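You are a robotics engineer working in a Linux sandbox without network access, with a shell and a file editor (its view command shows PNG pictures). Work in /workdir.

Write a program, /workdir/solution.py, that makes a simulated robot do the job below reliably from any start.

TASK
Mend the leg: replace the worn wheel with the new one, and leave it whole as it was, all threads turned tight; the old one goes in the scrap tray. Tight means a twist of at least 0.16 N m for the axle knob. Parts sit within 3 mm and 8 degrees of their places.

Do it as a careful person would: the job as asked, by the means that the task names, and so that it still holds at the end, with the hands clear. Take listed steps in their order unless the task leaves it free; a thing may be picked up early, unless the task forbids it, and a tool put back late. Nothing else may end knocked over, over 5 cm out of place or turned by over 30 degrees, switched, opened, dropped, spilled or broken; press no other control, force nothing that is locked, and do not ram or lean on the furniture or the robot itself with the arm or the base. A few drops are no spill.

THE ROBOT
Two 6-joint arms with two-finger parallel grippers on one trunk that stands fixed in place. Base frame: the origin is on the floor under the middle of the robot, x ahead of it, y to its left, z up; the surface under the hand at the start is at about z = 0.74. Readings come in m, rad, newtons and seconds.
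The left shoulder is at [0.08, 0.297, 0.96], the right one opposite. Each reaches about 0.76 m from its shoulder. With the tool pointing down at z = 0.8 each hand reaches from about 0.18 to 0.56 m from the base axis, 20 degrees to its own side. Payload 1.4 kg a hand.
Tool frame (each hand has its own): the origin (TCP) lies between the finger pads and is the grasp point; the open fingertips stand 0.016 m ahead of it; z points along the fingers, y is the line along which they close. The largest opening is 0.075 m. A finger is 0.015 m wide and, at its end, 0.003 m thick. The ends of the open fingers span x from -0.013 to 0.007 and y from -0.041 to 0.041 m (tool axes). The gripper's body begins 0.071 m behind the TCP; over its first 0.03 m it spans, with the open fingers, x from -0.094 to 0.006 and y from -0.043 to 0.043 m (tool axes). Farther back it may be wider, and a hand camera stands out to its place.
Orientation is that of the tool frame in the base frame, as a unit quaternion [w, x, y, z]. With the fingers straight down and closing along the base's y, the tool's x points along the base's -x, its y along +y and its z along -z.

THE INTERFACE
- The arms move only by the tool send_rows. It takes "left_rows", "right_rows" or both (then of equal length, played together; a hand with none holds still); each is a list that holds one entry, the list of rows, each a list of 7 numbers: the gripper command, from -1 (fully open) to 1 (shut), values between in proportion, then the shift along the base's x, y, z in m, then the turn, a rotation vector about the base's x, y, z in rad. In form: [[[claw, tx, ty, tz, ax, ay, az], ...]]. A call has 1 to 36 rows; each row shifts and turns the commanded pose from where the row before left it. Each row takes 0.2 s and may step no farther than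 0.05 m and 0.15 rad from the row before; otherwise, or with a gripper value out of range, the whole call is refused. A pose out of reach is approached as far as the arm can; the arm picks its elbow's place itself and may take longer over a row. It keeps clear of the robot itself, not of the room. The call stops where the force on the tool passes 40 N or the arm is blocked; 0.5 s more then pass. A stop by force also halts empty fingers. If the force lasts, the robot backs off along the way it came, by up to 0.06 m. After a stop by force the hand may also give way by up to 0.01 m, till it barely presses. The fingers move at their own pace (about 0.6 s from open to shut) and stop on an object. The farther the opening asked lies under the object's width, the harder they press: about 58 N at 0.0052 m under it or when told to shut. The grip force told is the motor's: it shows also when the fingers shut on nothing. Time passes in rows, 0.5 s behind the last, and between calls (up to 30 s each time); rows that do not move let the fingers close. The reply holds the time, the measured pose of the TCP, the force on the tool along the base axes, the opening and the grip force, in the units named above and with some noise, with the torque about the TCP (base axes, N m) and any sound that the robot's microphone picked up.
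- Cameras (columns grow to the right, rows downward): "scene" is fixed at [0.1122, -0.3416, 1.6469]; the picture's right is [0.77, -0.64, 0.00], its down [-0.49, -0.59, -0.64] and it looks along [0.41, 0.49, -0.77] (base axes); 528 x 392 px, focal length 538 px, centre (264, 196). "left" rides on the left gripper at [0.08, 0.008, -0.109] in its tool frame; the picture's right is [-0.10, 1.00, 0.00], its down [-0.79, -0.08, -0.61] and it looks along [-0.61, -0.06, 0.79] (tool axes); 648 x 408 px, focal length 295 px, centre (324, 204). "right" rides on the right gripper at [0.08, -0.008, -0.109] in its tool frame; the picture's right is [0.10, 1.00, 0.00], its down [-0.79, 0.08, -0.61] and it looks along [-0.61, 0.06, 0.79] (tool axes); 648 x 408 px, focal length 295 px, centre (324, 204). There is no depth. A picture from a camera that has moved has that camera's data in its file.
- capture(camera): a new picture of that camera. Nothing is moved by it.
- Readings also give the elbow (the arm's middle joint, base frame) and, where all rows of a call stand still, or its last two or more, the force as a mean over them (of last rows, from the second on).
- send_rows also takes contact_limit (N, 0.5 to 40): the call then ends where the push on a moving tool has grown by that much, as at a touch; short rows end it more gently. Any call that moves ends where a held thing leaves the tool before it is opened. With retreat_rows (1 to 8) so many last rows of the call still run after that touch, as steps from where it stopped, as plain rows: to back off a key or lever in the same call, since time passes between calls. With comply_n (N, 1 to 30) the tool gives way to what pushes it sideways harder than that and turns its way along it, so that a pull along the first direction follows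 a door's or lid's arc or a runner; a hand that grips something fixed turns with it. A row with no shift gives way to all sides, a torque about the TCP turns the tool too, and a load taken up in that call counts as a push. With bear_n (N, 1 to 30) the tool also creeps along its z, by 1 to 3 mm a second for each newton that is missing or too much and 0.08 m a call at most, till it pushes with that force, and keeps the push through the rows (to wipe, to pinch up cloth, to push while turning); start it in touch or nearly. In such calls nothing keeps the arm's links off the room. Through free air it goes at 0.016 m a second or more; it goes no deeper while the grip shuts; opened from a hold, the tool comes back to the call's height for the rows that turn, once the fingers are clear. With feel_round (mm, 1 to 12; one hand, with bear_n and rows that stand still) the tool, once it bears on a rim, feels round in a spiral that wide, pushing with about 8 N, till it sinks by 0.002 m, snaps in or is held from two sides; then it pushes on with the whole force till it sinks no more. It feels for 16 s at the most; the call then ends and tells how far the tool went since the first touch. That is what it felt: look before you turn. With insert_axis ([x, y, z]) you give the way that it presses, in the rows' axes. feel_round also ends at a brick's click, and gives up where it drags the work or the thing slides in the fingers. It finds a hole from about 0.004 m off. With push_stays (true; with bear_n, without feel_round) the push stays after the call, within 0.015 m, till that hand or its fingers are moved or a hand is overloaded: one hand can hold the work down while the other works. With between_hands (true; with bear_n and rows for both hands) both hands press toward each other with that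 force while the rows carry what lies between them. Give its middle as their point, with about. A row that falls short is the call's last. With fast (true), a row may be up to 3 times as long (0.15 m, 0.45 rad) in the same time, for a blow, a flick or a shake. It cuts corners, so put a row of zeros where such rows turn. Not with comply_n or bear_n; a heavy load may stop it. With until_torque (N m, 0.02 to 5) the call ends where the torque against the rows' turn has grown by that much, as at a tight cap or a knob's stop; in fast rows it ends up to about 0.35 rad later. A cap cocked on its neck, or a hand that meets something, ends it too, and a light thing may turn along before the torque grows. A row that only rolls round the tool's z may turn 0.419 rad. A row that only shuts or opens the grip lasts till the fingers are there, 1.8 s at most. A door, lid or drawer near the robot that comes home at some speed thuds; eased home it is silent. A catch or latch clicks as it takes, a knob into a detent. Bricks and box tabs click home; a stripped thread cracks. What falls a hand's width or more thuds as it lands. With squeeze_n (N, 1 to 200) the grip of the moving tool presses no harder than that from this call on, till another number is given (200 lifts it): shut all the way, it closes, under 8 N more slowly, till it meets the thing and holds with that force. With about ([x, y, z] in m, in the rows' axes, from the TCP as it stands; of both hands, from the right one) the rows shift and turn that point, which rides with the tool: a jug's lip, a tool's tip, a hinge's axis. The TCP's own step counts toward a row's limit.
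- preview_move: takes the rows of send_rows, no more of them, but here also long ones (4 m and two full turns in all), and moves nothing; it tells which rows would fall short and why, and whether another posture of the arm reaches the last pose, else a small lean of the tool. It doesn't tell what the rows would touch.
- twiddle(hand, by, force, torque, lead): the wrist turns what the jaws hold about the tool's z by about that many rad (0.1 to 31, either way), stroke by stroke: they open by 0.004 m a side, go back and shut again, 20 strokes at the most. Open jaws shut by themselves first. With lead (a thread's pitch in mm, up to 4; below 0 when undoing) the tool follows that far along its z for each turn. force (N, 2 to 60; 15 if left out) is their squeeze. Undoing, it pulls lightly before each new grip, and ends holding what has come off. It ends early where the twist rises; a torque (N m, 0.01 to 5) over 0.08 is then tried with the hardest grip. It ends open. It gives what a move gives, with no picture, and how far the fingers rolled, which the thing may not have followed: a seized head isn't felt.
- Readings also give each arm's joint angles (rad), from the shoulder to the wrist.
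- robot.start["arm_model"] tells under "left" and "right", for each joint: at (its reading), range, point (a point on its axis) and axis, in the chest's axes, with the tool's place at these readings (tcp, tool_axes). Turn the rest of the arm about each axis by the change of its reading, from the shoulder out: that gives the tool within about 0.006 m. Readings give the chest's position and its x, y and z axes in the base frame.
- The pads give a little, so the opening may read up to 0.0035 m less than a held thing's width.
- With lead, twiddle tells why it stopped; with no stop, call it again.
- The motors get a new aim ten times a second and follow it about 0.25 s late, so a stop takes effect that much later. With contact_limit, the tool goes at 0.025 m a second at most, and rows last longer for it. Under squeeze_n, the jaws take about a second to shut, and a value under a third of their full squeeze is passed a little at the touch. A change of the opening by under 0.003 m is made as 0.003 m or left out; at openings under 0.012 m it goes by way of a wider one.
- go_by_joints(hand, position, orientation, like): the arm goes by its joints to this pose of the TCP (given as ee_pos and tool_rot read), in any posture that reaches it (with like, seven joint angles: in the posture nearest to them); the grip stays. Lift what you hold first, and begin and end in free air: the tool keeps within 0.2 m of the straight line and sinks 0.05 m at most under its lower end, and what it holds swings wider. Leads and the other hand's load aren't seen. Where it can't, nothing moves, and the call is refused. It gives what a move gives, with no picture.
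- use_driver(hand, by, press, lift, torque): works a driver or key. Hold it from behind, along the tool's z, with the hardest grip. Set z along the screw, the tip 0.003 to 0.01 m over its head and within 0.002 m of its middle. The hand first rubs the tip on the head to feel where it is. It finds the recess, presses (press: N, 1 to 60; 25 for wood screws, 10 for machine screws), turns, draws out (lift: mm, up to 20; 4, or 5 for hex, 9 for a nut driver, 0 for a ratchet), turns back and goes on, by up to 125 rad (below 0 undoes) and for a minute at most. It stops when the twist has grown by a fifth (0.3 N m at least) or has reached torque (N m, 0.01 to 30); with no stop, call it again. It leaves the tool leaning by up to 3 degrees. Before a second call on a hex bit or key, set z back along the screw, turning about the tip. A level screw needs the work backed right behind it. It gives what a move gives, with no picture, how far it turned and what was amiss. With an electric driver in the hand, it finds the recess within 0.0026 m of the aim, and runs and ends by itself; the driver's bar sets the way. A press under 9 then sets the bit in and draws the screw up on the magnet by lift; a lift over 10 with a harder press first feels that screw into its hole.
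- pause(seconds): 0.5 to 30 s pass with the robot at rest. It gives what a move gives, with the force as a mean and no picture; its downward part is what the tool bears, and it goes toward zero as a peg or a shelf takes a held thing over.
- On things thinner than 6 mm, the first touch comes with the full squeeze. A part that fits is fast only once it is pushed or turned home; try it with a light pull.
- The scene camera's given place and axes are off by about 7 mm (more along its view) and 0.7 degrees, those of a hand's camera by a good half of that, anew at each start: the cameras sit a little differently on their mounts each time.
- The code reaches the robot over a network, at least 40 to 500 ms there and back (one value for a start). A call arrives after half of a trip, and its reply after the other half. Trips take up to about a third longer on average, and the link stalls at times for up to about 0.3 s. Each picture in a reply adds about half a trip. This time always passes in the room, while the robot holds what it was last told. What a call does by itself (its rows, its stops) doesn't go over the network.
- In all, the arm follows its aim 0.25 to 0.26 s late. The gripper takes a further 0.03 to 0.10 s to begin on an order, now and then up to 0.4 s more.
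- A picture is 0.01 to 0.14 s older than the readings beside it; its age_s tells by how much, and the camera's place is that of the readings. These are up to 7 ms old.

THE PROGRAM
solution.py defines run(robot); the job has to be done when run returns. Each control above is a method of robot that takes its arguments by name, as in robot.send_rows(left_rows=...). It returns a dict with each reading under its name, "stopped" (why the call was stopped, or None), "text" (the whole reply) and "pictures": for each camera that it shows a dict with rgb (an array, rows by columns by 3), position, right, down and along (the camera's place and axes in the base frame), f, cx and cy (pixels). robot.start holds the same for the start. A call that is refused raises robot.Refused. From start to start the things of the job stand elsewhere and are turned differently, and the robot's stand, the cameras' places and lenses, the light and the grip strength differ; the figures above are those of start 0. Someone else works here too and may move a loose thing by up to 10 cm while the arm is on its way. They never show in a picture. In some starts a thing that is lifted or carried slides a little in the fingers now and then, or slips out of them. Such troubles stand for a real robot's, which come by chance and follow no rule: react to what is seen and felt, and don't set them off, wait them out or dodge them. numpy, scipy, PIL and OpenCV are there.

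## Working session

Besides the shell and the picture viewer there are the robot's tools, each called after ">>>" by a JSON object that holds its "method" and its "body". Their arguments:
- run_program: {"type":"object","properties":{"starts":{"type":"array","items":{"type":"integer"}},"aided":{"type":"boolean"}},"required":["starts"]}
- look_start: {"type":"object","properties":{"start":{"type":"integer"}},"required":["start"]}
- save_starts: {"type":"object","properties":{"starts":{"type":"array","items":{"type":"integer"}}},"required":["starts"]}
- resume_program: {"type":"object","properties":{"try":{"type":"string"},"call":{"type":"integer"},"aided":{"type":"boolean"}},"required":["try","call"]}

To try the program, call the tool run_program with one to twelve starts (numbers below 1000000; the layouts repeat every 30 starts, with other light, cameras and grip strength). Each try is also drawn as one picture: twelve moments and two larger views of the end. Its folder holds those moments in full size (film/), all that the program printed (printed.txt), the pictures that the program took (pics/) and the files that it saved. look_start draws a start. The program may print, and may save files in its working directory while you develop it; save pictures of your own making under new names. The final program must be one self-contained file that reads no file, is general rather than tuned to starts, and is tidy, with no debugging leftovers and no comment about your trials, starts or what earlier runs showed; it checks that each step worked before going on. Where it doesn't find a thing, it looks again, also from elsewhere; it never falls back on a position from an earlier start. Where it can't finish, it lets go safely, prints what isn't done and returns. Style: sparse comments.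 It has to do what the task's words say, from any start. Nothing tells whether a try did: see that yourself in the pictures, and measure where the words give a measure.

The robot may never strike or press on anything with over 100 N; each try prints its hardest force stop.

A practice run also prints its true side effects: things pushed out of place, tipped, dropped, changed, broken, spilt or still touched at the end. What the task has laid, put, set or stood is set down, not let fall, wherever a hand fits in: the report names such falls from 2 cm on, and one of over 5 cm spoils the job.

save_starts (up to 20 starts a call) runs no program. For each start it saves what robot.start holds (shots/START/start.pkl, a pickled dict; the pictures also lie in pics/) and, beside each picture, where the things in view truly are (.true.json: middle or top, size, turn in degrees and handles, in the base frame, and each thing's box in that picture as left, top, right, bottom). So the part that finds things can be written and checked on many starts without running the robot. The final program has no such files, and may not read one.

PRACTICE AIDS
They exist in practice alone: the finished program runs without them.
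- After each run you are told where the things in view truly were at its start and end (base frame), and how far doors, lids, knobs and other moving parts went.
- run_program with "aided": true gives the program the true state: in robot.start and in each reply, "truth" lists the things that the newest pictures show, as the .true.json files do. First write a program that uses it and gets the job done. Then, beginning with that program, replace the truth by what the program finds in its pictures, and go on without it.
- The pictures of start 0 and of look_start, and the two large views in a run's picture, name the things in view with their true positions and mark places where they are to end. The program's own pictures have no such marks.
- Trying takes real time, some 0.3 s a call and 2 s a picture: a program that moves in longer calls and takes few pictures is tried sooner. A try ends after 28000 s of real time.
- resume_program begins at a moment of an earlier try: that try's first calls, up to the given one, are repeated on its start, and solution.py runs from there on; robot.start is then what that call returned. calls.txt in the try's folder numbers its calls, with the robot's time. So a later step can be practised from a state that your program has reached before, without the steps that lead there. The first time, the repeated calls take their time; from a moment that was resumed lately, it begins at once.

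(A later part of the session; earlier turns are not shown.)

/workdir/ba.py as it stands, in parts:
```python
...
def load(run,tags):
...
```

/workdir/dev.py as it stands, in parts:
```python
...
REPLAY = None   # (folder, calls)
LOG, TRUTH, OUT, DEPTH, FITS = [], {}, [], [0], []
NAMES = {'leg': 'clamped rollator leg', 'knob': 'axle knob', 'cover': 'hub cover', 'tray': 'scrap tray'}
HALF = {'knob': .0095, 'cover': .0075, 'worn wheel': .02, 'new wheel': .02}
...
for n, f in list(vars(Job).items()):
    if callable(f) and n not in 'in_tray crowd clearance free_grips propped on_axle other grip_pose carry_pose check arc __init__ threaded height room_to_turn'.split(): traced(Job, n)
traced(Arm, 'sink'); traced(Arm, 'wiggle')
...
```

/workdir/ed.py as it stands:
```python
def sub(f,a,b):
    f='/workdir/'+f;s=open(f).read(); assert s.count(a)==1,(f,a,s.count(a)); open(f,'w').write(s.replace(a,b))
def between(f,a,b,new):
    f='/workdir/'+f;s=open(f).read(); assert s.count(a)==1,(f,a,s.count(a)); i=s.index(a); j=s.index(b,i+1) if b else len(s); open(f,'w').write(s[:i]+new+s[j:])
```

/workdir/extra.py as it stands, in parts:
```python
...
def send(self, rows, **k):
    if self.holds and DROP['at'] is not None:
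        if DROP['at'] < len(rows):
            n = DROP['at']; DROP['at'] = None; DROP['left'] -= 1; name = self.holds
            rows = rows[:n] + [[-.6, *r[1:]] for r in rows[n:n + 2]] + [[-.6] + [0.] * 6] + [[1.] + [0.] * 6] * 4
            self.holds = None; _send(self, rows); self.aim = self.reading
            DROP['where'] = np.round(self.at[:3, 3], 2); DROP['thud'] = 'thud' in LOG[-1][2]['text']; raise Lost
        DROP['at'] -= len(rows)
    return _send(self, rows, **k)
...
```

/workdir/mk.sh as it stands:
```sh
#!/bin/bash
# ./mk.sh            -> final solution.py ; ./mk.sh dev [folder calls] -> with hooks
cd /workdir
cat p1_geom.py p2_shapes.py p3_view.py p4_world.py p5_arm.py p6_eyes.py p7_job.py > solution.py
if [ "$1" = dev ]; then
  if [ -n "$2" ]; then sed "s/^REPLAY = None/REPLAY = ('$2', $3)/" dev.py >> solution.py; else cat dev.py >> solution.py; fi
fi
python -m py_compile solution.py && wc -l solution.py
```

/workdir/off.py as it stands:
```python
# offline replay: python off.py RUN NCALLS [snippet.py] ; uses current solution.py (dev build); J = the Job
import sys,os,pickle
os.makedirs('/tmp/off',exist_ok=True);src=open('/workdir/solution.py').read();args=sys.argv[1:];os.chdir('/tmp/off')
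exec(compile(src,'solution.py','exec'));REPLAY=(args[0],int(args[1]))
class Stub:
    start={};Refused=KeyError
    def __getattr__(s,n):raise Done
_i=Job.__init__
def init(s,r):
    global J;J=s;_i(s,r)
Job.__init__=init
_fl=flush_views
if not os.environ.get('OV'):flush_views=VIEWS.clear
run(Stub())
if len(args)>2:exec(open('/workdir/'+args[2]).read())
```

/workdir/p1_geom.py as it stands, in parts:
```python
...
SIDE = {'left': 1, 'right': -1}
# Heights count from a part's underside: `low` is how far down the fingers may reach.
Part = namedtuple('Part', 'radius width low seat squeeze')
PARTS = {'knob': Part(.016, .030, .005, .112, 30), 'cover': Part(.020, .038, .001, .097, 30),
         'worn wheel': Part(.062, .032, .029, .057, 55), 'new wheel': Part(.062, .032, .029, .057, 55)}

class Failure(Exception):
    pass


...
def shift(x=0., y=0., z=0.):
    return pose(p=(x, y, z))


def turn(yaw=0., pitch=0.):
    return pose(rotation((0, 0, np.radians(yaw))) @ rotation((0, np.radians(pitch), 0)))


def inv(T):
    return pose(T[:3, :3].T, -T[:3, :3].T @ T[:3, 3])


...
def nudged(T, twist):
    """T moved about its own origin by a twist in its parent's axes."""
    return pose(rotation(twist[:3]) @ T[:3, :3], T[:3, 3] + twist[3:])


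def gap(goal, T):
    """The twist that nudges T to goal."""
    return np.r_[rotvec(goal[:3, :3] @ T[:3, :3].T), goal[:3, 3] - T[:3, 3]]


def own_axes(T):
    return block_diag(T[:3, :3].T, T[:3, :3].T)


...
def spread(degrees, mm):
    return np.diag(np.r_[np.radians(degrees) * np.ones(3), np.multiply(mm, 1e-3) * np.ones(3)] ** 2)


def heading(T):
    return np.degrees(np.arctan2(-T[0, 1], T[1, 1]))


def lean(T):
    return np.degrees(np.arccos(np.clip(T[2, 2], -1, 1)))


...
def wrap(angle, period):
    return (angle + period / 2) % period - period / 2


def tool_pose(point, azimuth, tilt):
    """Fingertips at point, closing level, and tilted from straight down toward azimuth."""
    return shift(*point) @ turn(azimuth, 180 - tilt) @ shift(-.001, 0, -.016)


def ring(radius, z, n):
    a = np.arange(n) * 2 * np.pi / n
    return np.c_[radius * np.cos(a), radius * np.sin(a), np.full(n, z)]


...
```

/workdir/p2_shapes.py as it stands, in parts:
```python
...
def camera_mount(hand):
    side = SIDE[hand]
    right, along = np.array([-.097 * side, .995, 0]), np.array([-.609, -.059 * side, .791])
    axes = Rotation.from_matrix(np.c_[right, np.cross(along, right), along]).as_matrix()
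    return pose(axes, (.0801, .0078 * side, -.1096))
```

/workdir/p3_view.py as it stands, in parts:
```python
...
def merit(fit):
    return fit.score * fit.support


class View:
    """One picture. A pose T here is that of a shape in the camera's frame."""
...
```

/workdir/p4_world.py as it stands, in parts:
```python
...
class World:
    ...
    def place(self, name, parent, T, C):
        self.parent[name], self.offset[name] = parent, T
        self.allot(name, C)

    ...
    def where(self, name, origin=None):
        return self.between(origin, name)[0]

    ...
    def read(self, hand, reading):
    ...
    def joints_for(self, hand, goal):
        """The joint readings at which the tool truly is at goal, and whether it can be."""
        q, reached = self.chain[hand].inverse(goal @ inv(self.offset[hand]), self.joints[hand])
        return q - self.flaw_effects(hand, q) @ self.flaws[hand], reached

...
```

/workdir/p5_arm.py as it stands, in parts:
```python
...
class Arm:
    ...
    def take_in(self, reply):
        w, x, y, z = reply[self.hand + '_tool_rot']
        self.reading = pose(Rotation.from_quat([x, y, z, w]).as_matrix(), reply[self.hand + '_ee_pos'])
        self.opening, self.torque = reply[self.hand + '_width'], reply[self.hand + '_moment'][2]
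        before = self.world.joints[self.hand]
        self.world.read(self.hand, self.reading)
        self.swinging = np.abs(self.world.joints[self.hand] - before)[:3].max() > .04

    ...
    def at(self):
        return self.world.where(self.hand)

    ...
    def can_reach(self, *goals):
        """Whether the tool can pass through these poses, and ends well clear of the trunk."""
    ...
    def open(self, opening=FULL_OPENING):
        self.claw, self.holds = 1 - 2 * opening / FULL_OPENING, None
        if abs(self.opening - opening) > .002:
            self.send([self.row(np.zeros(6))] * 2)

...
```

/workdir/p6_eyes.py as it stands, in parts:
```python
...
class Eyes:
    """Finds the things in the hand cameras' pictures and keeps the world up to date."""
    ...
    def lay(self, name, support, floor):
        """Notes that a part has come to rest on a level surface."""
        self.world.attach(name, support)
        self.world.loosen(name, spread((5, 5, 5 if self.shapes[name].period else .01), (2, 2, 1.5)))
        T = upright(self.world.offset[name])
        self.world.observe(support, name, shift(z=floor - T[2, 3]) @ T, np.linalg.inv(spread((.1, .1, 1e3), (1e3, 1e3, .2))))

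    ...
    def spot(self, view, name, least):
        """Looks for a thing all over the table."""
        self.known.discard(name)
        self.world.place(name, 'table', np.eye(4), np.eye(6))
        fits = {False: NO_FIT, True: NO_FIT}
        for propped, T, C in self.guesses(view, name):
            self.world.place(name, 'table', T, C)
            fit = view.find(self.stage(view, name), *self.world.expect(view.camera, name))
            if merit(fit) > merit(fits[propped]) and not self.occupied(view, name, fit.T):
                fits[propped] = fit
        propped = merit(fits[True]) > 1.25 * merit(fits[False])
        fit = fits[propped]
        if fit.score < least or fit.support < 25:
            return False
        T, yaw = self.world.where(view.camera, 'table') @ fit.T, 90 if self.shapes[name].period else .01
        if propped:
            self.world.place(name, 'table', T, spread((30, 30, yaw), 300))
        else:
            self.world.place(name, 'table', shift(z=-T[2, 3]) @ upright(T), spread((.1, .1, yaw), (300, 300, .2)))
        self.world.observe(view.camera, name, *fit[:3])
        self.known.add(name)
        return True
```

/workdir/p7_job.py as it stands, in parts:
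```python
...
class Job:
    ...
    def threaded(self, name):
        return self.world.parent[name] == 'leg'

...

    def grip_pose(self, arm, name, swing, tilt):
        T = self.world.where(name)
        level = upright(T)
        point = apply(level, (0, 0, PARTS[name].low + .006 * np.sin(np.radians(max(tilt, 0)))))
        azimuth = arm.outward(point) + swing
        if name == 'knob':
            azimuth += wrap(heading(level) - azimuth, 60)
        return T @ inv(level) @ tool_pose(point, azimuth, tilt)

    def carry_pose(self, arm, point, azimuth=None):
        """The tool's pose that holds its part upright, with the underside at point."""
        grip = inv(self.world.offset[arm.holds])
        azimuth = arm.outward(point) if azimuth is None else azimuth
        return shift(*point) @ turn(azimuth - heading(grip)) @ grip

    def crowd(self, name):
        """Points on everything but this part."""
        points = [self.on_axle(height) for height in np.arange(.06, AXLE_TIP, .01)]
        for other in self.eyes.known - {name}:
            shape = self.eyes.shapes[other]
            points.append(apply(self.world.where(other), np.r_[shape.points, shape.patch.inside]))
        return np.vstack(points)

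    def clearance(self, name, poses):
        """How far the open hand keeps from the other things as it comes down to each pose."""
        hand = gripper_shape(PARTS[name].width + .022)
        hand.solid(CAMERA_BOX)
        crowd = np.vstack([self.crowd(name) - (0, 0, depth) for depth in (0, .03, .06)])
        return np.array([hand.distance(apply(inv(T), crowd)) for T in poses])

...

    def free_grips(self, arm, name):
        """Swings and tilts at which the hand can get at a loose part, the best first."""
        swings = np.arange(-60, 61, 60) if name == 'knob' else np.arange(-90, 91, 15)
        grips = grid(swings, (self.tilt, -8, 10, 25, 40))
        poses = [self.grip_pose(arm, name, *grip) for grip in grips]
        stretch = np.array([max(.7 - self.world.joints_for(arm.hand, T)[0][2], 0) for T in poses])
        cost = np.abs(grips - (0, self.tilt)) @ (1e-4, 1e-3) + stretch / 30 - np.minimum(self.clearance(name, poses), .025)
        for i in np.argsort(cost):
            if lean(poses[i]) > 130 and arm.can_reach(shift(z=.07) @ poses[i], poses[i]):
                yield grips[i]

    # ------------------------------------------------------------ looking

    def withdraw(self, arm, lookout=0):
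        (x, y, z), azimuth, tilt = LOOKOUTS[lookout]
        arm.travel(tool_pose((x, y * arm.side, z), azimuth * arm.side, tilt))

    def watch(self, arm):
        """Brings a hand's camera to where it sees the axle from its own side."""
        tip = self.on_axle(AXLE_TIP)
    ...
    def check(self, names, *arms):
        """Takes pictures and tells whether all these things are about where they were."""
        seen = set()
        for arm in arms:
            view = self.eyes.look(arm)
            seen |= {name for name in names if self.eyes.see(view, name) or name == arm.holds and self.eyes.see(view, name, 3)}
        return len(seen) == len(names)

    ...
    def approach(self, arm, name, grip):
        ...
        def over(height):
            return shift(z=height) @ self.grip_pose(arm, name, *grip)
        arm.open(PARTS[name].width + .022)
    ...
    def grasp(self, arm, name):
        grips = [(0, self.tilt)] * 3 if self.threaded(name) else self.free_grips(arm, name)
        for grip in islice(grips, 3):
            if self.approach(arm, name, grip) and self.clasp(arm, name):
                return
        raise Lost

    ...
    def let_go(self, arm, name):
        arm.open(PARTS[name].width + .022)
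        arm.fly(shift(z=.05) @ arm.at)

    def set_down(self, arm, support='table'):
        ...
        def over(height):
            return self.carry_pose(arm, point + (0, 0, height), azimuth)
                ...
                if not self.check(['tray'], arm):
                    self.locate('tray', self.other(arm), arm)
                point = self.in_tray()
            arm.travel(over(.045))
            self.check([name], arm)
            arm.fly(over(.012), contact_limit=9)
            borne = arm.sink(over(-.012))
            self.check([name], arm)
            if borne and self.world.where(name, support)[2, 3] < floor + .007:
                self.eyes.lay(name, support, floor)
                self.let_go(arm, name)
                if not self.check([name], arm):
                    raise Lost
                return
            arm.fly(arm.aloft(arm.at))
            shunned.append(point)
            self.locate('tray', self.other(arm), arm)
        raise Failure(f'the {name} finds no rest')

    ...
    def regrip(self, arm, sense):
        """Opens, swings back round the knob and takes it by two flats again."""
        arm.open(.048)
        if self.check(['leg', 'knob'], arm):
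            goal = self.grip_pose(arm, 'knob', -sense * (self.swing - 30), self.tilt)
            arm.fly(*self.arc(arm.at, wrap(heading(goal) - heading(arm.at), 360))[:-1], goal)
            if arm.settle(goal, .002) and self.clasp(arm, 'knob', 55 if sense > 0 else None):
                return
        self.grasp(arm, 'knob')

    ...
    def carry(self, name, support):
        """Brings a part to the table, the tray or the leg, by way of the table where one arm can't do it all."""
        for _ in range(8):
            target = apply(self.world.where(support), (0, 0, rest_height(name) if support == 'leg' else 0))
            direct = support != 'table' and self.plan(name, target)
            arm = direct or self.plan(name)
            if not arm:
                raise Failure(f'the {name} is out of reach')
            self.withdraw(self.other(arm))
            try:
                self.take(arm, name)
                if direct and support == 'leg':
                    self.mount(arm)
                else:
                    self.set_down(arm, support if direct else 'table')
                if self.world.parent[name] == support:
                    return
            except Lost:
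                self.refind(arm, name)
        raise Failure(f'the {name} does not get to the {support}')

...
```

View /workdir/v/m.png

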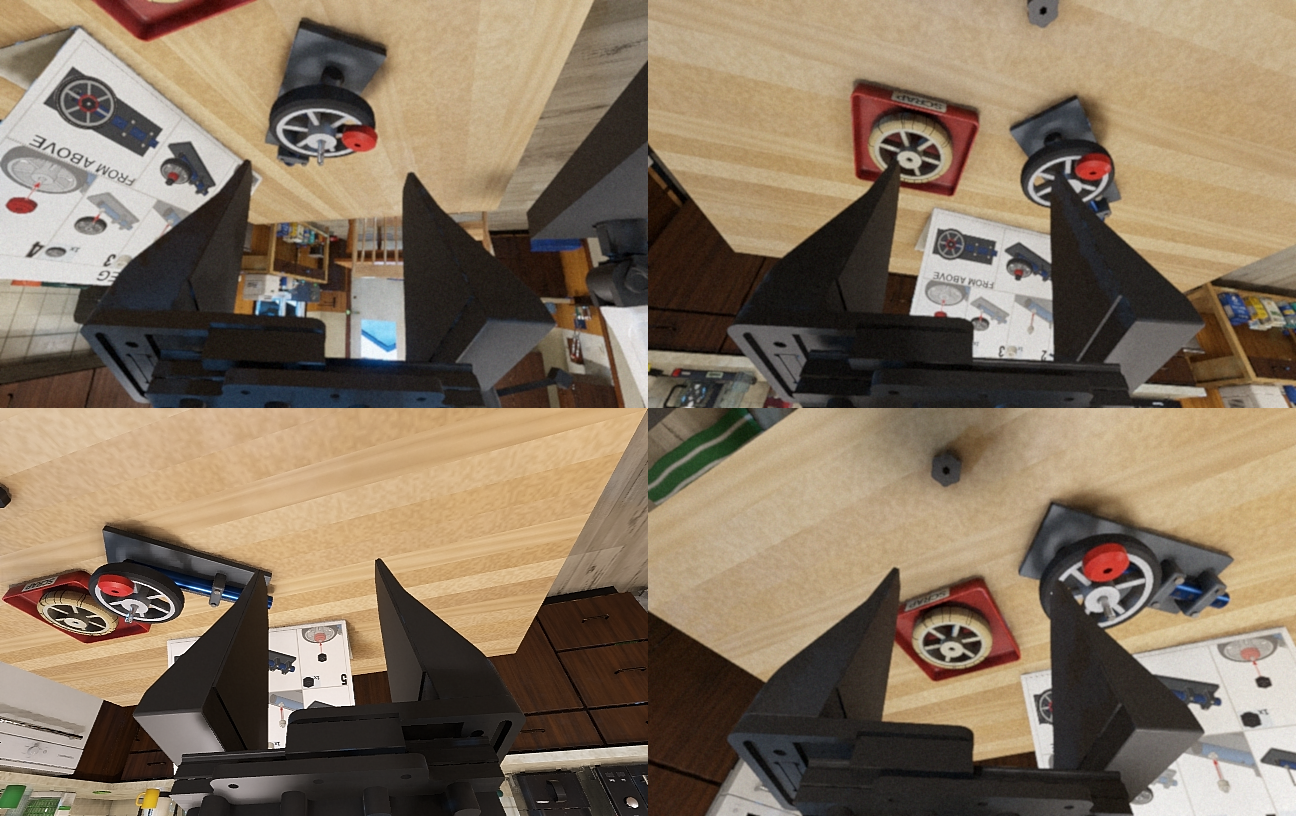

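```bash
cd /workdir && python - <<'E'
from ed import *
between('p6_eyes.py',"        for T in spots[:3] if name in PARTS","    def occupied",'''        eye = self.world.where(view.camera, 'table')[:3, 3]
        for T in spots[:3] if 'wheel' in name else spots if name in PARTS else ():
            ray = (eye - T[:3, 3]) / eye[2]
            doubt = spread((12, 12, yaw), 10) + block_diag(np.zeros((3, 3)), np.outer(ray, ray) * .015 ** 2)
            for tilt in ring(.4, 0, 6) if 'wheel' in name else ():
                yield True, nudged(T, np.r_[tilt, .02 * ray]), doubt
            yield True, shift(*.02 * ray) @ T, doubt
            on_wheel = shift(*.09 * ray) @ T
            if np.hypot(*gap(on_wheel, self.world.offset['leg'])[3:5]) < .08:
                yield True, on_wheel, doubt

''')
E
./mk.sh dev; cat > sn.py <<'E'
import time,copy
d=pickle.load(open(f'/workdir/runs/{REPLAY[0]}/log.pkl','rb'))['log']
A,B,name=REPLAY[1],int(args[3]),args[4]
J.eyes.known.discard(name)
for i in range(A,B):
    n,k,r=d[i]
    if n=='send_rows':
        for h in SIDE:
            if h+'_rows' in k: J.arms[h].take_in(r)
    if n=='capture':
        h=k['camera'];v=View(r['pictures'][h]);v.hand,v.camera=h,h+' camera';J.world.read(h,v.place@inv(camera_mount(h)))
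        o=f'{i+1} {h[0]}';t0=time.time()
        E=copy.copy(J.eyes);E.world=copy.deepcopy(J.world);E.known=set(J.eyes.known)
        t=[x for x in r['truth'] if x['name']==NAMES.get(name,name)]
        if t:TRUTH[t[0]['name']]=t[0]
        FITS.clear();ok=Eyes.spot.__wrapped__(E,v,name,.55);T=E.world.where(name);c=TRUTH[NAMES.get(name,name)]['centre']
        F=sorted([(merit(f[0]),f[0].score,np.linalg.norm((E.world.where(v.camera)@f[0].T)[:3,3]+(0,0,HALF[name])-c)) for f in FITS if f[0].T is not None])[::-1]
        tr=[f'{s:.2f}/{m/s:.0f}' for m,s,e in F if e<.025][:1];fa=[f'{s:.2f}/{m/s:.0f}' for m,s,e in F if e>.025][:1]
        err=1e3*(T[:3,3]+(0,0,HALF[name])-c)
        o+=f" {'V' if t else '-'} {'OK' if ok else 'no'} T{tr} F{fa}"+(f' err {np.linalg.norm(err):.0f} z{err[2]:.0f} l{lean(T):.0f}' if ok else '')
        print(o.replace("'",""),'%.1fs'%(time.time()-t0))
E
mv extra.py extra_drop.py; python off.py 024_start20 300 sn.py 0 cover >/dev/null; cp extra_drop.py extra.py;  python off.py 024_start20 332 sn.py 368 cover
```

```text
1491 solution.py
310 cover from [ 0.4 -0.1  0.9] true [0.352, -0.041, 0.747] 0 est [346. -43. 740.] 0 table
332 cover from [ 0.4 -0.1  0.9] true [0.422, -0.07, 0.836] 14 est [459. -80. 851.] 0 leg
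calls 332 pics 63 misses 6
334 r V OK T[0.60/46] F[0.32/16] err 6 z-0 l13 1.2s
337 r V OK T[0.69/56] F[0.45/19] err 13 z6 l13 1.5s
339 l V OK T[0.82/60] F[0.45/36] err 6 z1 l14 1.3s
343 r V OK T[0.63/66] F[0.43/26] err 14 z8 l15 1.4s
347 l V OK T[0.82/62] F[0.41/35] err 7 z3 l14 1.5s
351 r V no T[] F[0.41/34] 1.7s
355 l V no T[] F[0.45/24] 0.8s
359 r V no T[0.53/46] F[0.39/29] 1.3s
363 l V no T[] F[0.43/32] 1.1s
366 r V OK T[0.70/54] F[0.29/20] err 15 z7 l13 1.5s
368 l V OK T[0.80/59] F[0.42/32] err 6 z1 l14 1.3s
```

```bash
cd /workdir && sed -i "s/np.round(self.at\[:3, 3\], 2)/np.round(1e3 * self.at[:3, 3])/" extra.py && cp extra.py extra_drop.py && ./mk.sh dev 022_start20 282
```

```text
1491 solution.py
```

>>> {"method": "resume_program", "body": {"try": "022_start20", "call": 282, "aided": true}}

```text
start 20: the program ran to its end; ended at 637 s after 113 calls; force stops 0; side effects: none; picture: runs/025_start20/film.png
truly, at the start (base frame, m): clamped rollator leg middle [0.509, -0.028, 0.803], turned -131.0 degrees; new wheel middle [0.552, 0.205, 0.76], turned -120.0 degrees; hub cover middle [0.464, -0.079, 0.844], turned -131.0 degrees; axle knob middle [0.464, -0.079, 0.862], turned -131.0 degrees; worn wheel middle [0.464, -0.079, 0.817], turned -131.0 degrees; leg scrap top [0.53, -0.293, 0.744], turned -91.0 degrees; scrap tray middle [0.53, -0.293, 0.754], turned -91.0 degrees
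truly, at the end (base frame, m): clamped rollator leg middle [0.509, -0.029, 0.803], turned -131.0 degrees; new wheel middle [0.465, -0.08, 0.817], turned -154.0 degrees; hub cover middle [0.425, -0.076, 0.835], turned -70.0 degrees; axle knob middle [0.303, -0.184, 0.749], turned -153.0 degrees; worn wheel middle [0.526, -0.294, 0.764], turned -158.0 degrees; leg scrap top [0.53, -0.293, 0.744], turned -91.0 degrees; scrap tray middle [0.53, -0.293, 0.754], turned -91.0 degrees
310 cover from [402. -68. 916.] true [0.359, -0.059, 0.747] 0 est [354. -60. 740.] 0 table
393 cover from [451. -80. 918.] true [0.425, -0.076, 0.835] 120 est [ 612.   34.  760.] 0 table
Stopped: the cover is not to be seen. Not done: put the cover back, screw the knob on tight, make sure that the worn wheel is still in the tray.
calls 395 pics 80 misses 39
```

```bash
cd /workdir && python - <<'E'
import pickle,cv2,numpy as np
L=pickle.load(open('runs/025_start20/log.pkl','rb'))['log']
I=[(i+1,r['pictures'][k['camera']]['rgb']) for i,(n,k,r) in enumerate(L) if n=='capture' and 325<i<350][:4]
print([i for i,_ in I]);cv2.imwrite('v/m.png',cv2.resize(np.vstack([np.hstack([I[0][1],I[1][1]]),np.hstack([I[2][1],I[3][1]])])[:,:,::-1],None,fx=.8,fy=.8,interpolation=cv2.INTER_AREA))
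E
```

```text
[334, 337, 339, 343]
```

View /workdir/v/m.png

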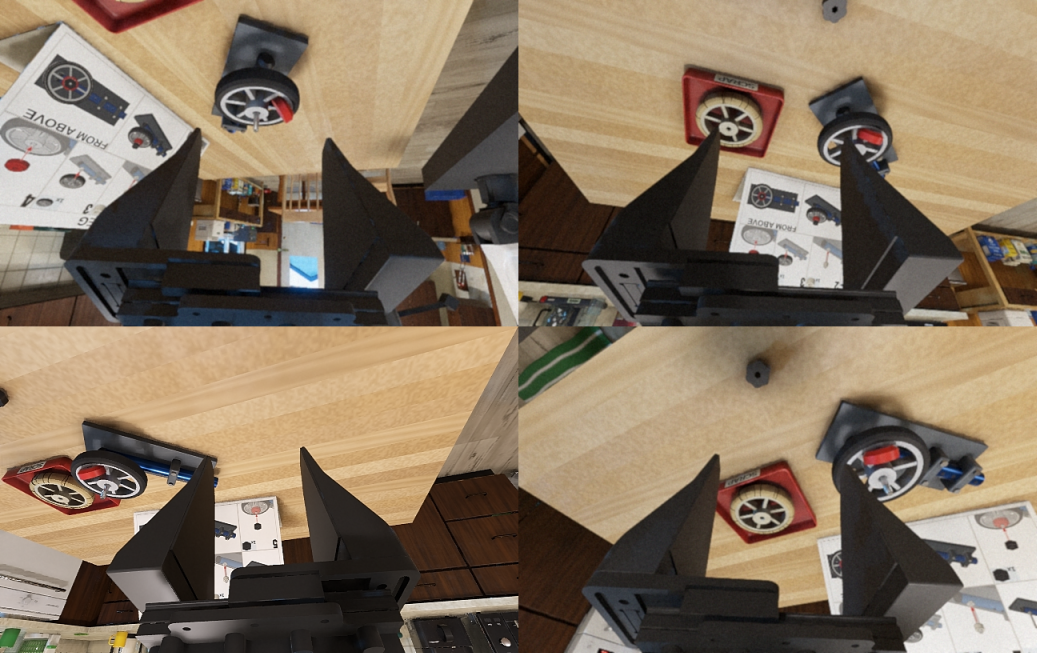

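```bash
cd /workdir && cp p*.py old/ && python - <<'E'
from ed import *
P='p7_job.py'
between('p1_geom.py',"Part = namedtuple","\n\nclass Failure",'''Part = namedtuple('Part', 'radius width middle low seat squeeze')
WHEEL = Part(.062, .032, .02, .029, .057, 55)
PARTS = {'knob': Part(.016, .030, .0125, .005, .112, 30), 'cover': Part(.020, .038, .005, .001, .097, 30),
         'worn wheel': WHEEL, 'new wheel': WHEEL}
''')
sub('p1_geom.py','''def ring(radius''','''def tilt_of(T):
    return wrap(180 - np.degrees(np.arctan2(-T[2, 0], T[2, 2])), 360)


def grip_on(name, yaw, tilt):
    """The tool's pose in a part's frame: from above as deep as can be, or else just past its middle."""
    if abs(tilt) < 45:
        return tool_pose((0, 0, PARTS[name].low + .006 * np.sin(np.radians(max(tilt, 0)))), yaw, tilt)
    return tool_pose((0, 0, PARTS[name].middle), yaw, tilt) @ shift(z=.002)


def ring(radius''')
between('p6_eyes.py',"        eye = self.world.where(view.camera, 'table')[:3, 3]","    def occupied",'''        if name not in PARTS:
            return
        eye, middle = self.world.where(view.camera, 'table')[:3, 3], PARTS[name].middle
        leans = ((0, 1), (23, 6)) if 'wheel' in name else ((0, 1), (45, 6), (90, 8), (135, 6), (180, 1))
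        for (i, T), level in product(enumerate(spots), (.03, .095)):
            start = T[:3, 3] + (0, 0, middle)
            ray = (eye - start) / (eye - start)[2]
            point = start + (level - middle) * ray
            if level > .05 and np.hypot(*(point - self.world.offset['leg'][:3, 3])[:2]) > .08:
                continue
            for pitch, count in leans[:None if i < 3 else 1]:
                for azimuth in np.arange(count) * 360 / count:
                    guess = shift(*point) @ turn(azimuth, pitch) @ shift(z=-middle)
                    doubt = own_axes(guess).T @ spread((13, 13, yaw), 9) @ own_axes(guess)
                    yield True, guess, doubt + block_diag(np.zeros((3, 3)), np.outer(ray, ray) * .013 ** 2)

''')
sub('p6_eyes.py',"self.world.place(name, 'table', T, spread((30, 30, yaw), 300))","self.world.place(name, 'table', T, own_axes(T).T @ spread((30, 30, yaw), 300) @ own_axes(T))")
between(P,"    def grip_pose","    def crowd",'''    def grip_toward(self, arm, name, swing=0.):
        """A grip on an upright part, swung from the arm's outward direction. The knob is held by two flats."""
        T = self.world.where(name)
        yaw = arm.outward(T[:3, 3]) + swing - heading(T)
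        return grip_on(name, yaw - wrap(yaw, 60) * (name == 'knob'), self.tilt)

    def askew(self, arm):
        """By how much the held part must lean for the hand to put it down: a little, or about a quarter turn."""
        tilt = tilt_of(inv(self.world.offset[arm.holds]))
        return tilt - (np.clip(tilt, -38, 46) if abs(tilt) < 60 else np.clip(tilt - 90 * np.sign(tilt), -47, 46))

    def carry_pose(self, arm, point, azimuth=None):
        """The tool's pose that holds its part as upright as it can, just over point."""
        part, grip, pitch = PARTS[arm.holds], inv(self.world.offset[arm.holds]), self.askew(arm)
        azimuth = arm.outward(point) if azimuth is None else azimuth
        lift = abs(part.radius * np.sin(np.radians(pitch))) + abs(part.middle * np.cos(np.radians(pitch)))
        return shift(*point) @ shift(z=lift) @ turn(azimuth, pitch) @ shift(z=-part.middle) @ turn(-heading(grip)) @ grip

''')
between(P,"    def free_grips","    # ------------------------------------------------------------ looking",'''    def free_grips(self, arm, name):
        """Grips by which the hand can get at a loose part, the best first."""
        T, options = self.world.where(name), []
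        outward = arm.outward(T[:3, 3])
        yaws = np.arange(0, 360, 30) if name == 'knob' else np.arange(0, 360, 15) + outward - heading(T)
        for yaw, tilt in product(yaws, (self.tilt, -8, 10, 25, 40, *range(48, 313, 6))):
            grip = grip_on(name, yaw, wrap(tilt, 360))
            goal = T @ grip
            swing = abs(wrap(heading(goal) - outward, 360))
            if lean(goal) > 135.5 and swing < 95 and (tilt < 45 or 'wheel' not in name):
                room, elbow = self.clearance(name, [goal])[0], self.world.joints_for(arm.hand, goal)[0][2]
                cost = (abs(wrap(tilt - self.tilt, 360)) + swing / 10 + 100 * abs(goal[2, 1]) + 30 * max(.7 - elbow, 0)
                        + (name == 'knob') * (yaw % 60) - 1e3 * min(room, 10 * room, .025))
                options.append((cost, grip))
        for _, grip in sorted(options, key=lambda option: option[0]):
            if arm.can_reach(shift(z=.07) @ T @ grip, T @ grip):
                yield grip

''')
sub(P,"return shift(z=height) @ self.grip_pose(arm, name, *grip)","return shift(z=height) @ self.world.where(name) @ grip")
sub(P,"grips = [(0, self.tilt)] * 3 if self.threaded(name) else","grips = (self.grip_toward(arm, name) for _ in range(3)) if self.threaded(name) else")
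sub(P,"self.grip_pose(arm, 'knob', -sense * (self.swing - 30), self.tilt)","self.world.where('knob') @ self.grip_toward(arm, 'knob', -sense * (self.swing - 30))")
sub(P,'''            if borne and self.world.where(name, support)[2, 3] < floor + .007:
                self.eyes.lay(name, support, floor)
                self.let_go(arm, name)
                if not self.check([name], arm):
                    raise Lost
''','''            if borne and arm.at[2, 3] < over(.007)[2, 3]:
                tipped = self.askew(arm)
                self.eyes.lay(name, support, floor)
                self.let_go(arm, name)
                if tipped or not self.check([name], arm):
                    raise Lost
''')
sub(P,"if direct and support == 'leg':","if direct and support == 'leg' and not self.askew(arm):")
sub('dev.py','free_grips propped','free_grips askew grip_toward')
sub('dev.py',"grip_pose carry_pose","carry_pose")
E
./mk.sh dev; cat > /tmp/t.py <<'E'
exec(open('/workdir/p1_geom.py').read())
for t in (-138,-48,0,12,100,170): print(t, tilt_of(tool_pose((0,0,0),33,t)), heading(tool_pose((0,0,0),33,t)), tilt_of(turn(0,20)@tool_pose((0,0,0),0,t)))
E
python /tmp/t.py
```

```text
1519 solution.py
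-138 -138.0 33.0 -158.0
-48 -48.0 33.0 -68.0
0 0.0 33.0 -20.0
12 12.0 33.0 -8.0
100 100.0 33.0 80.0
170 170.0 33.0 150.0
```

```bash
cd /workdir && ls && wc -l p*.py dev.py extra.py && cat mk.sh && cat extra.py
```

```text
__pycache__
ba.py
crop.py
dev.py
dim.pkl
dim0.py
dim1.0.pkl
dim1.5.pkl
draw.py
e1.pkl
e2.pkl
ed.py
err.py
err2.py
err3.py
err4.py
extra.py
extra_drop.py
fing.pkl
fing.py
fing2.py
fingO.pkl
kc.py
kin.py
kinpart.py
kt.py
mk.sh
mod0.py
mont.py
off.py
old
p1_geom.py
p2_shapes.py
p3_view.py
p4_world.py
p5_arm.py
p6_eyes.py
p7_job.py
pics
runs
scan.py
shots
show.py
sn.py
solution.py
start0
t1.py
top.py
tr.py
v
vis0.py
vt.py
vt2.py
vt3.py
vt4.py
x1.py
xlib.py
  152 p1_geom.py
  189 p2_shapes.py
  157 p3_view.py
  163 p4_world.py
  154 p5_arm.py
  154 p6_eyes.py
  448 p7_job.py
  102 dev.py
   35 extra.py
 1554 total
#!/bin/bash
# ./mk.sh            -> final solution.py ; ./mk.sh dev [folder calls] -> with hooks
cd /workdir
cat p1_geom.py p2_shapes.py p3_view.py p4_world.py p5_arm.py p6_eyes.py p7_job.py > solution.py
if [ "$1" = dev ]; then
  if [ -n "$2" ]; then sed "s/^REPLAY = None/REPLAY = ('$2', $3)/" dev.py >> solution.py; else cat dev.py >> solution.py; fi
fi
python -m py_compile solution.py && wc -l solution.py
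RNG = np.random.default_rng(SEED := 1); DROP = {'at': None, 'left': 0}
_take, _send, _refind = Job.take, Arm.send, Job.refind
_hand_over = Eyes.hand_over
def hand_over(self, name, hand):
    _hand_over(self, name, hand)
    DROP['at'] = RNG.integers(2, 26) if len(LOG) > FROM and DROP['left'] > 0 else None
Eyes.hand_over = hand_over
def send(self, rows, **k):
    if self.holds and DROP['at'] is not None:
        if DROP['at'] < len(rows):
            n = DROP['at']; DROP['at'] = None; DROP['left'] -= 1; name = self.holds
            rows = rows[:n] + [[-.6, *r[1:]] for r in rows[n:n + 2]] + [[-.6] + [0.] * 6] + [[1.] + [0.] * 6] * 4
            self.holds = None; _send(self, rows); self.aim = self.reading
            DROP['where'] = np.round(1e3 * self.at[:3, 3]); DROP['thud'] = 'thud' in LOG[-1][2]['text']; raise Lost
        DROP['at'] -= len(rows)
    return _send(self, rows, **k)
Arm.send = send
def refind(self, arm, name):
    try: _refind(self, arm, name)
    finally:
        t = TRUTH[NAMES.get(name, name)]; T = self.world.where(name)
        print(len(LOG), name, 'from', DROP.pop('where', None), 'true', t['centre'], t['tilt'], 'est', np.round(1e3 * T[:3, 3]), round(lean(T)), self.world.parent[name])
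Job.refind = refind
_carry = Job.carry
def carry(self, name, support):
    if len(LOG) < FROM: return _carry(self, name, support)
    DROP['left'] = NDROP
    for _ in range(4):
        try: return _carry(self, name, support)
        except Failure as e:
            if 'does not get' not in str(e): raise
Job.carry = carry
def screw_down(self, arm): raise Done
Job.screw_down = screw_down
FROM, NDROP = 280, 10
```

```bash
cd /workdir && cat p1_geom.py p2_shapes.py
```

```text
"""Replaces the worn wheel of a rollator leg.

Outlines of the parts are fitted to the hand cameras' pictures. A Kalman filter joins these fits
with the arms' readings, and so learns both where things are and how the readings err.
Lengths are in metres and angles in degrees; a twist is [rotation vector in rad, shift].
"""
from collections import namedtuple
from contextlib import suppress
from itertools import islice, product

import cv2
import numpy as np
from scipy.linalg import block_diag
from scipy.spatial import ConvexHull
from scipy.spatial.distance import cdist
from scipy.spatial.transform import Rotation

TABLE = .74
TRAY_FLOOR = .004
AXLE_TIP = .126
THREAD_TOP = .1195
PITCH = .00125
FULL_OPENING = .075
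SIDE = {'left': 1, 'right': -1}

# Heights count from a part's underside: `low` is how far down the fingers may reach.
Part = namedtuple('Part', 'radius width middle low seat squeeze')
WHEEL = Part(.062, .032, .02, .029, .057, 55)
PARTS = {'knob': Part(.016, .030, .0125, .005, .112, 30), 'cover': Part(.020, .038, .005, .001, .097, 30),
         'worn wheel': WHEEL, 'new wheel': WHEEL}


class Failure(Exception):
    pass


class Lost(Failure):
    """A part is not where it was thought to be, or no longer in the fingers."""


def rest_height(name):
    """Where a part comes to rest when it is slid down the axle."""
    return THREAD_TOP if name == 'knob' else PARTS[name].seat


# ---------------------------------------------------------------- geometry

def pose(R=np.eye(3), p=(0, 0, 0)):
    T = np.eye(4)
    T[:3, :3], T[:3, 3] = R, p
    return T


def rotation(vector):
    return cv2.Rodrigues(np.array(vector, float))[0]


def rotvec(R):
    return Rotation.from_matrix(R[:3, :3]).as_rotvec()


def shift(x=0., y=0., z=0.):
    return pose(p=(x, y, z))


def turn(yaw=0., pitch=0.):
    return pose(rotation((0, 0, np.radians(yaw))) @ rotation((0, np.radians(pitch), 0)))


def inv(T):
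    return pose(T[:3, :3].T, -T[:3, :3].T @ T[:3, 3])


def apply(T, points):
    return np.asarray(points) @ T[:3, :3].T + T[:3, 3]


def expo(twist):
    return pose(rotation(twist[:3]), twist[3:])


def loga(T):
    return np.r_[rotvec(T), T[:3, 3]]


def nudged(T, twist):
    """T moved about its own origin by a twist in its parent's axes."""
    return pose(rotation(twist[:3]) @ T[:3, :3], T[:3, 3] + twist[3:])


def gap(goal, T):
    """The twist that nudges T to goal."""
    return np.r_[rotvec(goal[:3, :3] @ T[:3, :3].T), goal[:3, 3] - T[:3, 3]]


def own_axes(T):
    return block_diag(T[:3, :3].T, T[:3, :3].T)


def adjoint(T):
    A = own_axes(T).T
    A[3:, :3] = np.cross(T[:3, 3], T[:3, :3].T).T
    return A


def spread(degrees, mm):
    return np.diag(np.r_[np.radians(degrees) * np.ones(3), np.multiply(mm, 1e-3) * np.ones(3)] ** 2)


def heading(T):
    return np.degrees(np.arctan2(-T[0, 1], T[1, 1]))


def lean(T):
    return np.degrees(np.arccos(np.clip(T[2, 2], -1, 1)))


def upright(T):
    """T turned about its origin, by the shortest way, till its z points up."""
    axis = np.cross(T[:3, 2], (0, 0, 1))
    return nudged(T, np.r_[axis * np.radians(lean(T)) / (np.linalg.norm(axis) + 1e-12), 0, 0, 0])


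def wrap(angle, period):
    return (angle + period / 2) % period - period / 2


def tool_pose(point, azimuth, tilt):
    """Fingertips at point, closing level, and tilted from straight down toward azimuth."""
    return shift(*point) @ turn(azimuth, 180 - tilt) @ shift(-.001, 0, -.016)


def tilt_of(T):
    return wrap(180 - np.degrees(np.arctan2(-T[2, 0], T[2, 2])), 360)


def grip_on(name, yaw, tilt):
    """The tool's pose in a part's frame: from above as deep as can be, or else just past its middle."""
    if abs(tilt) < 45:
        return tool_pose((0, 0, PARTS[name].low + .006 * np.sin(np.radians(max(tilt, 0)))), yaw, tilt)
    return tool_pose((0, 0, PARTS[name].middle), yaw, tilt) @ shift(z=.002)


def ring(radius, z, n):
    a = np.arange(n) * 2 * np.pi / n
    return np.c_[radius * np.cos(a), radius * np.sin(a), np.full(n, z)]


def grid(*axes):
    return np.stack(np.meshgrid(*axes, indexing='ij'), -1).reshape(-1, len(axes))


# ---------------------------------------------------------------- shapes

DARK, RED, GREY = (-1, 0, 0), (1, -1, 0), (-1, 0, 1)
# `mix` weighs the colour channels; it is high at the points inside and low at those around.
Patch = namedtuple('Patch', 'mix inside around')
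CAMERA_BOX = grid((0, .105), (-.035, .035), (-.135, -.085))


class Shape:
    """Edges that a picture may show, convex solids that may hide them, and a patch of colour."""

    def __init__(self, period=0, patch=None):
        self.period, self.patch = period, patch
        self.points, self.tangents = np.zeros((0, 3)), np.zeros((0, 3))
        self.cones, self.solids = [], []

    def curve(self, points, tangents):
        self.points = np.r_[self.points, points]
        self.tangents = np.r_[self.tangents, tangents / np.linalg.norm(tangents, axis=1)[:, None]]

    def line(self, a, b, n):
        along = np.subtract(b, a)
        self.curve(a + np.outer((np.arange(n) + .5) / n, along), np.tile(along, (n, 1)))

    def loop(self, points):
        self.curve(points, np.roll(points, -1, 0) - np.roll(points, 1, 0))

    def solid(self, points):
        middle = np.mean(points, 0)
        planes = np.unique(np.round(ConvexHull(points).equations, 6), axis=0)
        self.solids.append((planes, middle, np.linalg.norm(points - middle, axis=1).max()))

    def lathe(self, profile, n=0, T=np.eye(4)):
        """A solid of revolution, with n points on each side of each cone's silhouette."""
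        self.solid(apply(T, np.concatenate([ring(r, z, 20) for r, z in profile])))
        self.cones += [(a, b, T, n) for a, b in zip(profile, profile[1:]) if n]

    def add(self, other, T):
        self.curve(apply(T, other.points), other.tangents @ T[:3, :3].T)
        self.cones += [(a, b, T @ F, n) for a, b, F, n in other.cones]
        self.solids += [(planes @ inv(T), apply(T, c), r) for planes, c, r in other.solids]
        return self

    def distance(self, points):
        return min((points @ planes[:, :3].T + planes[:, 3]).max(1).min() for planes, _, _ in self.solids)

    def edges(self, eye):
        points, tangents = [self.points], [self.tangents]
        for (r0, z0), (r1, z1), T, n in self.cones:
            x, y, z = apply(inv(T), eye)
            cosine = (r0 + (r1 - r0) * (z - z0) / (z1 - z0)) / np.hypot(x, y)
            for side in (-1, 1) if abs(cosine) < 1 else ():
                a = np.arctan2(y, x) + side * np.arccos(cosine)
                foot, top = apply(T, [(r * np.cos(a), r * np.sin(a), h) for r, h in ((r0, z0), (r1, z1))])
                points.append(foot + np.outer((np.arange(n) + .5) / n, top - foot))
                tangents.append(np.tile((top - foot) / np.linalg.norm(top - foot), (n, 1)))
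        return np.concatenate(points), np.concatenate(tangents)

    def hides(self, eye, points, margin):
        hidden = np.zeros(len(points), bool)
        length = np.linalg.norm(points - eye, axis=1)
        rays = (points - eye) / length[:, None]
        for planes, middle, radius in self.solids:
            miss = np.sum((middle - eye) ** 2) - (rays @ (middle - eye)) ** 2
            i = np.flatnonzero(~hidden & (miss < (radius + .004) ** 2))
            slope = rays[i] @ planes[:, :3].T + 1e-12
            cross = (margin - planes[:, 3] - planes[:, :3] @ eye) / slope
            enter = np.where(slope < 0, cross, 0).max(1, initial=0)
            leave = np.where(slope > 0, cross, 9).min(1, initial=9)
            hidden[i] = enter < np.minimum(leave, length[i] - 3e-4)
        return hidden


def leg_shape():
    """The origin lies on the table under the axle."""
    s = Shape(360)
    s.solid(grid((-.1842, .0644), (-.0493, .0493), (0, .0144)))
    for z in (-.0003, .0144):
        for y in (-.0493, .0493):
            s.line((-.1842, y, z), (.0644, y, z), 50)
        for x in (-.1842, .0644):
            s.line((x, -.0493, z), (x, .0493, z), 24)
    tube = shift(z=.0304) @ turn(pitch=90)
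    s.lathe([(.0126, -.1993), (.0126, .025)], 40, tube)
    s.loop(apply(tube, ring(.0126, -.1993, 16)))
    for x in (-.1049, -.165):
        s.solid(grid((x - .0083, x + .0083), (-.0273, .0273), (.0144, .0462)))
        for k in (-1, 1):
            s.line((x + k * .0083, -.024, .0462), (x + k * .0083, .024, .0462), 10)
            s.loop(ring(.0046, .052, 10) + (x, k * .0199, 0))
    s.lathe([(.0101, .046), (.0101, .057)], 5)
    s.loop(ring(.0101, .057, 20))
    s.lathe([(.004, .057), (.004, AXLE_TIP - .001)], 24)
    along = np.linspace(-.17, .05, 7)
    s.patch = Patch(GREY, np.r_[grid(along, (-.035, .035), [.014]), grid(along - .02, [0], [.035])],
                    np.r_[grid(along, (-.075, .075), [0]), grid((-.22, .09), (-.04, -.02, .02, .04), [0])])
    return s


def wheel_shape(worn):
    s = Shape()
    s.lathe([(.0171, 0), (.0171, .04)], 10)
    s.loop(ring(.0171, .04, 40))
    s.loop(ring(.0171, 0, 40))
    s.loop(ring(.0058, .04, 12))
    for r, z in ((.04565, .0108), (.0513, .0114), (.0578, .0118), (.0613, .0078), (.0622, 0),
                 (.0613, -.0078), (.0578, -.0118), (.04565, -.0108)):
        s.loop(ring(r, .02 + z, 60))
    s.lathe([(.046, .0125), (.046, .0275)])
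    for yaw in range(0, 360, 20):
        section = [(r, 0, .02 + k * z) for r, z in ((.0464, .0108), (.0578, .0108), (.0613, .0078)) for k in (-1, 1)]
        s.solid(np.r_[apply(turn(yaw - 1), section), apply(turn(yaw + 21), section)])
    s.patch = Patch(*(GREY, ring(.048, .03, 18)) if worn else (DARK, ring(.058, .026, 18)), ring(.084, .02, 18))
    return s


def cover_shape():
    s = Shape()
    profile = [(.01994, 0), (.01994, .00975), (.015, .015)]
    s.lathe(profile, 4)
    for r, z in profile:
        s.loop(ring(r, z, 44))
    s.loop(ring(.0045, .015, 14))
    s.patch = Patch(RED, ring(.016, .008, 10), ring(.038, .007, 14))
    return s


def knob_shape():
    """A flat faces along y."""
    s = Shape(60)
    radius = .0152 + .00104 * np.cos(np.arange(60) * np.pi / 5)
    rims = [ring(radius, z, 60) for z in (.00605, .019)]
    for rim in rims:
        s.loop(rim)
    s.solid(np.concatenate(rims)[::10])
    for corner in rims[0][::10]:
        s.line(corner, corner + (0, 0, .013), 3)
    s.lathe([(.01, 0), (.01, .006)])
    s.loop(ring(.0039, .019, 10))
    s.patch = Patch(DARK, ring(.009, .013, 10), ring(.033, .01, 14))
    return s


def tray_shape():
    s = Shape(90)
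    for yaw in range(0, 360, 90):
        T = turn(yaw)
        s.solid(apply(T, grid((.082, .085), (-.08, .08), (0, .028))))
        for x, z in ((.085, .028), (.082, .028), (.085, 0), (.082, TRAY_FLOOR)):
            s.line(*apply(T, [(x, -.072, z), (x, .072, z)]), 20)
    s.solid(grid((-.082, .082), (-.082, .082), (0, TRAY_FLOOR)))
    across = (-.065, -.02, .02, .065)
    s.patch = Patch(RED, grid(across, across, [.014]),
                    np.r_[grid(across, (-.115, .115), [.014]), grid((-.115, .115), across, [.014])])
    return s


def finger_outline(opening):
    s = Shape()
    corners = np.array([(4.92, .32, 16.33), (6.45, 2.58, 15.39), (-7.28, -.34, 12.4),
                        (6.51, 7.44, -12.18), (6.77, 24.23, -53.06), (-44.55, 1.83, -29.6)]) / 1000
    for side in (-1, 1):
        at = (corners + (0, opening / 2, 0)) * (1, side, 1)
        for a, b, n in ((0, 1, 2), (0, 2, 5), (1, 3, 14), (3, 4, 24), (2, 5, 24)):
            trim = (at[b] - at[a]) * (.25 if n == 2 else .06)
            s.line(at[a] + trim, at[b] - trim, n)
    return s


def gripper_shape(opening):
    s = Shape()
    tip = [(7, 0, 16), (7, 3, 16), (-7, 0, 13), (-7, 3, 13)]
    waist = [(7, 0, -12), (7, 8, -12), (-30, 0, -12), (-30, 8, -12)]
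    root = [(7, 0, -62), (7, 28, -62), (-72, 0, -62), (-72, 28, -62)]
    for side in (-1, 1):
        for corners in (tip + waist, waist + root):
            s.solid((np.array(corners) / 1000 + (0, opening / 2, 0)) * (1, side, 1))
    s.solid(grid((-.094, .01), (-.062, .062), (-.11, -.061)))
    s.solid(grid((-.08, -.01), (-.035, .035), (-.25, -.1)))
    return s


def camera_mount(hand):
    side = SIDE[hand]
    right, along = np.array([-.097 * side, .995, 0]), np.array([-.609, -.059 * side, .791])
    axes = Rotation.from_matrix(np.c_[right, np.cross(along, right), along]).as_matrix()
    return pose(axes, (.0801, .0078 * side, -.1096))
```

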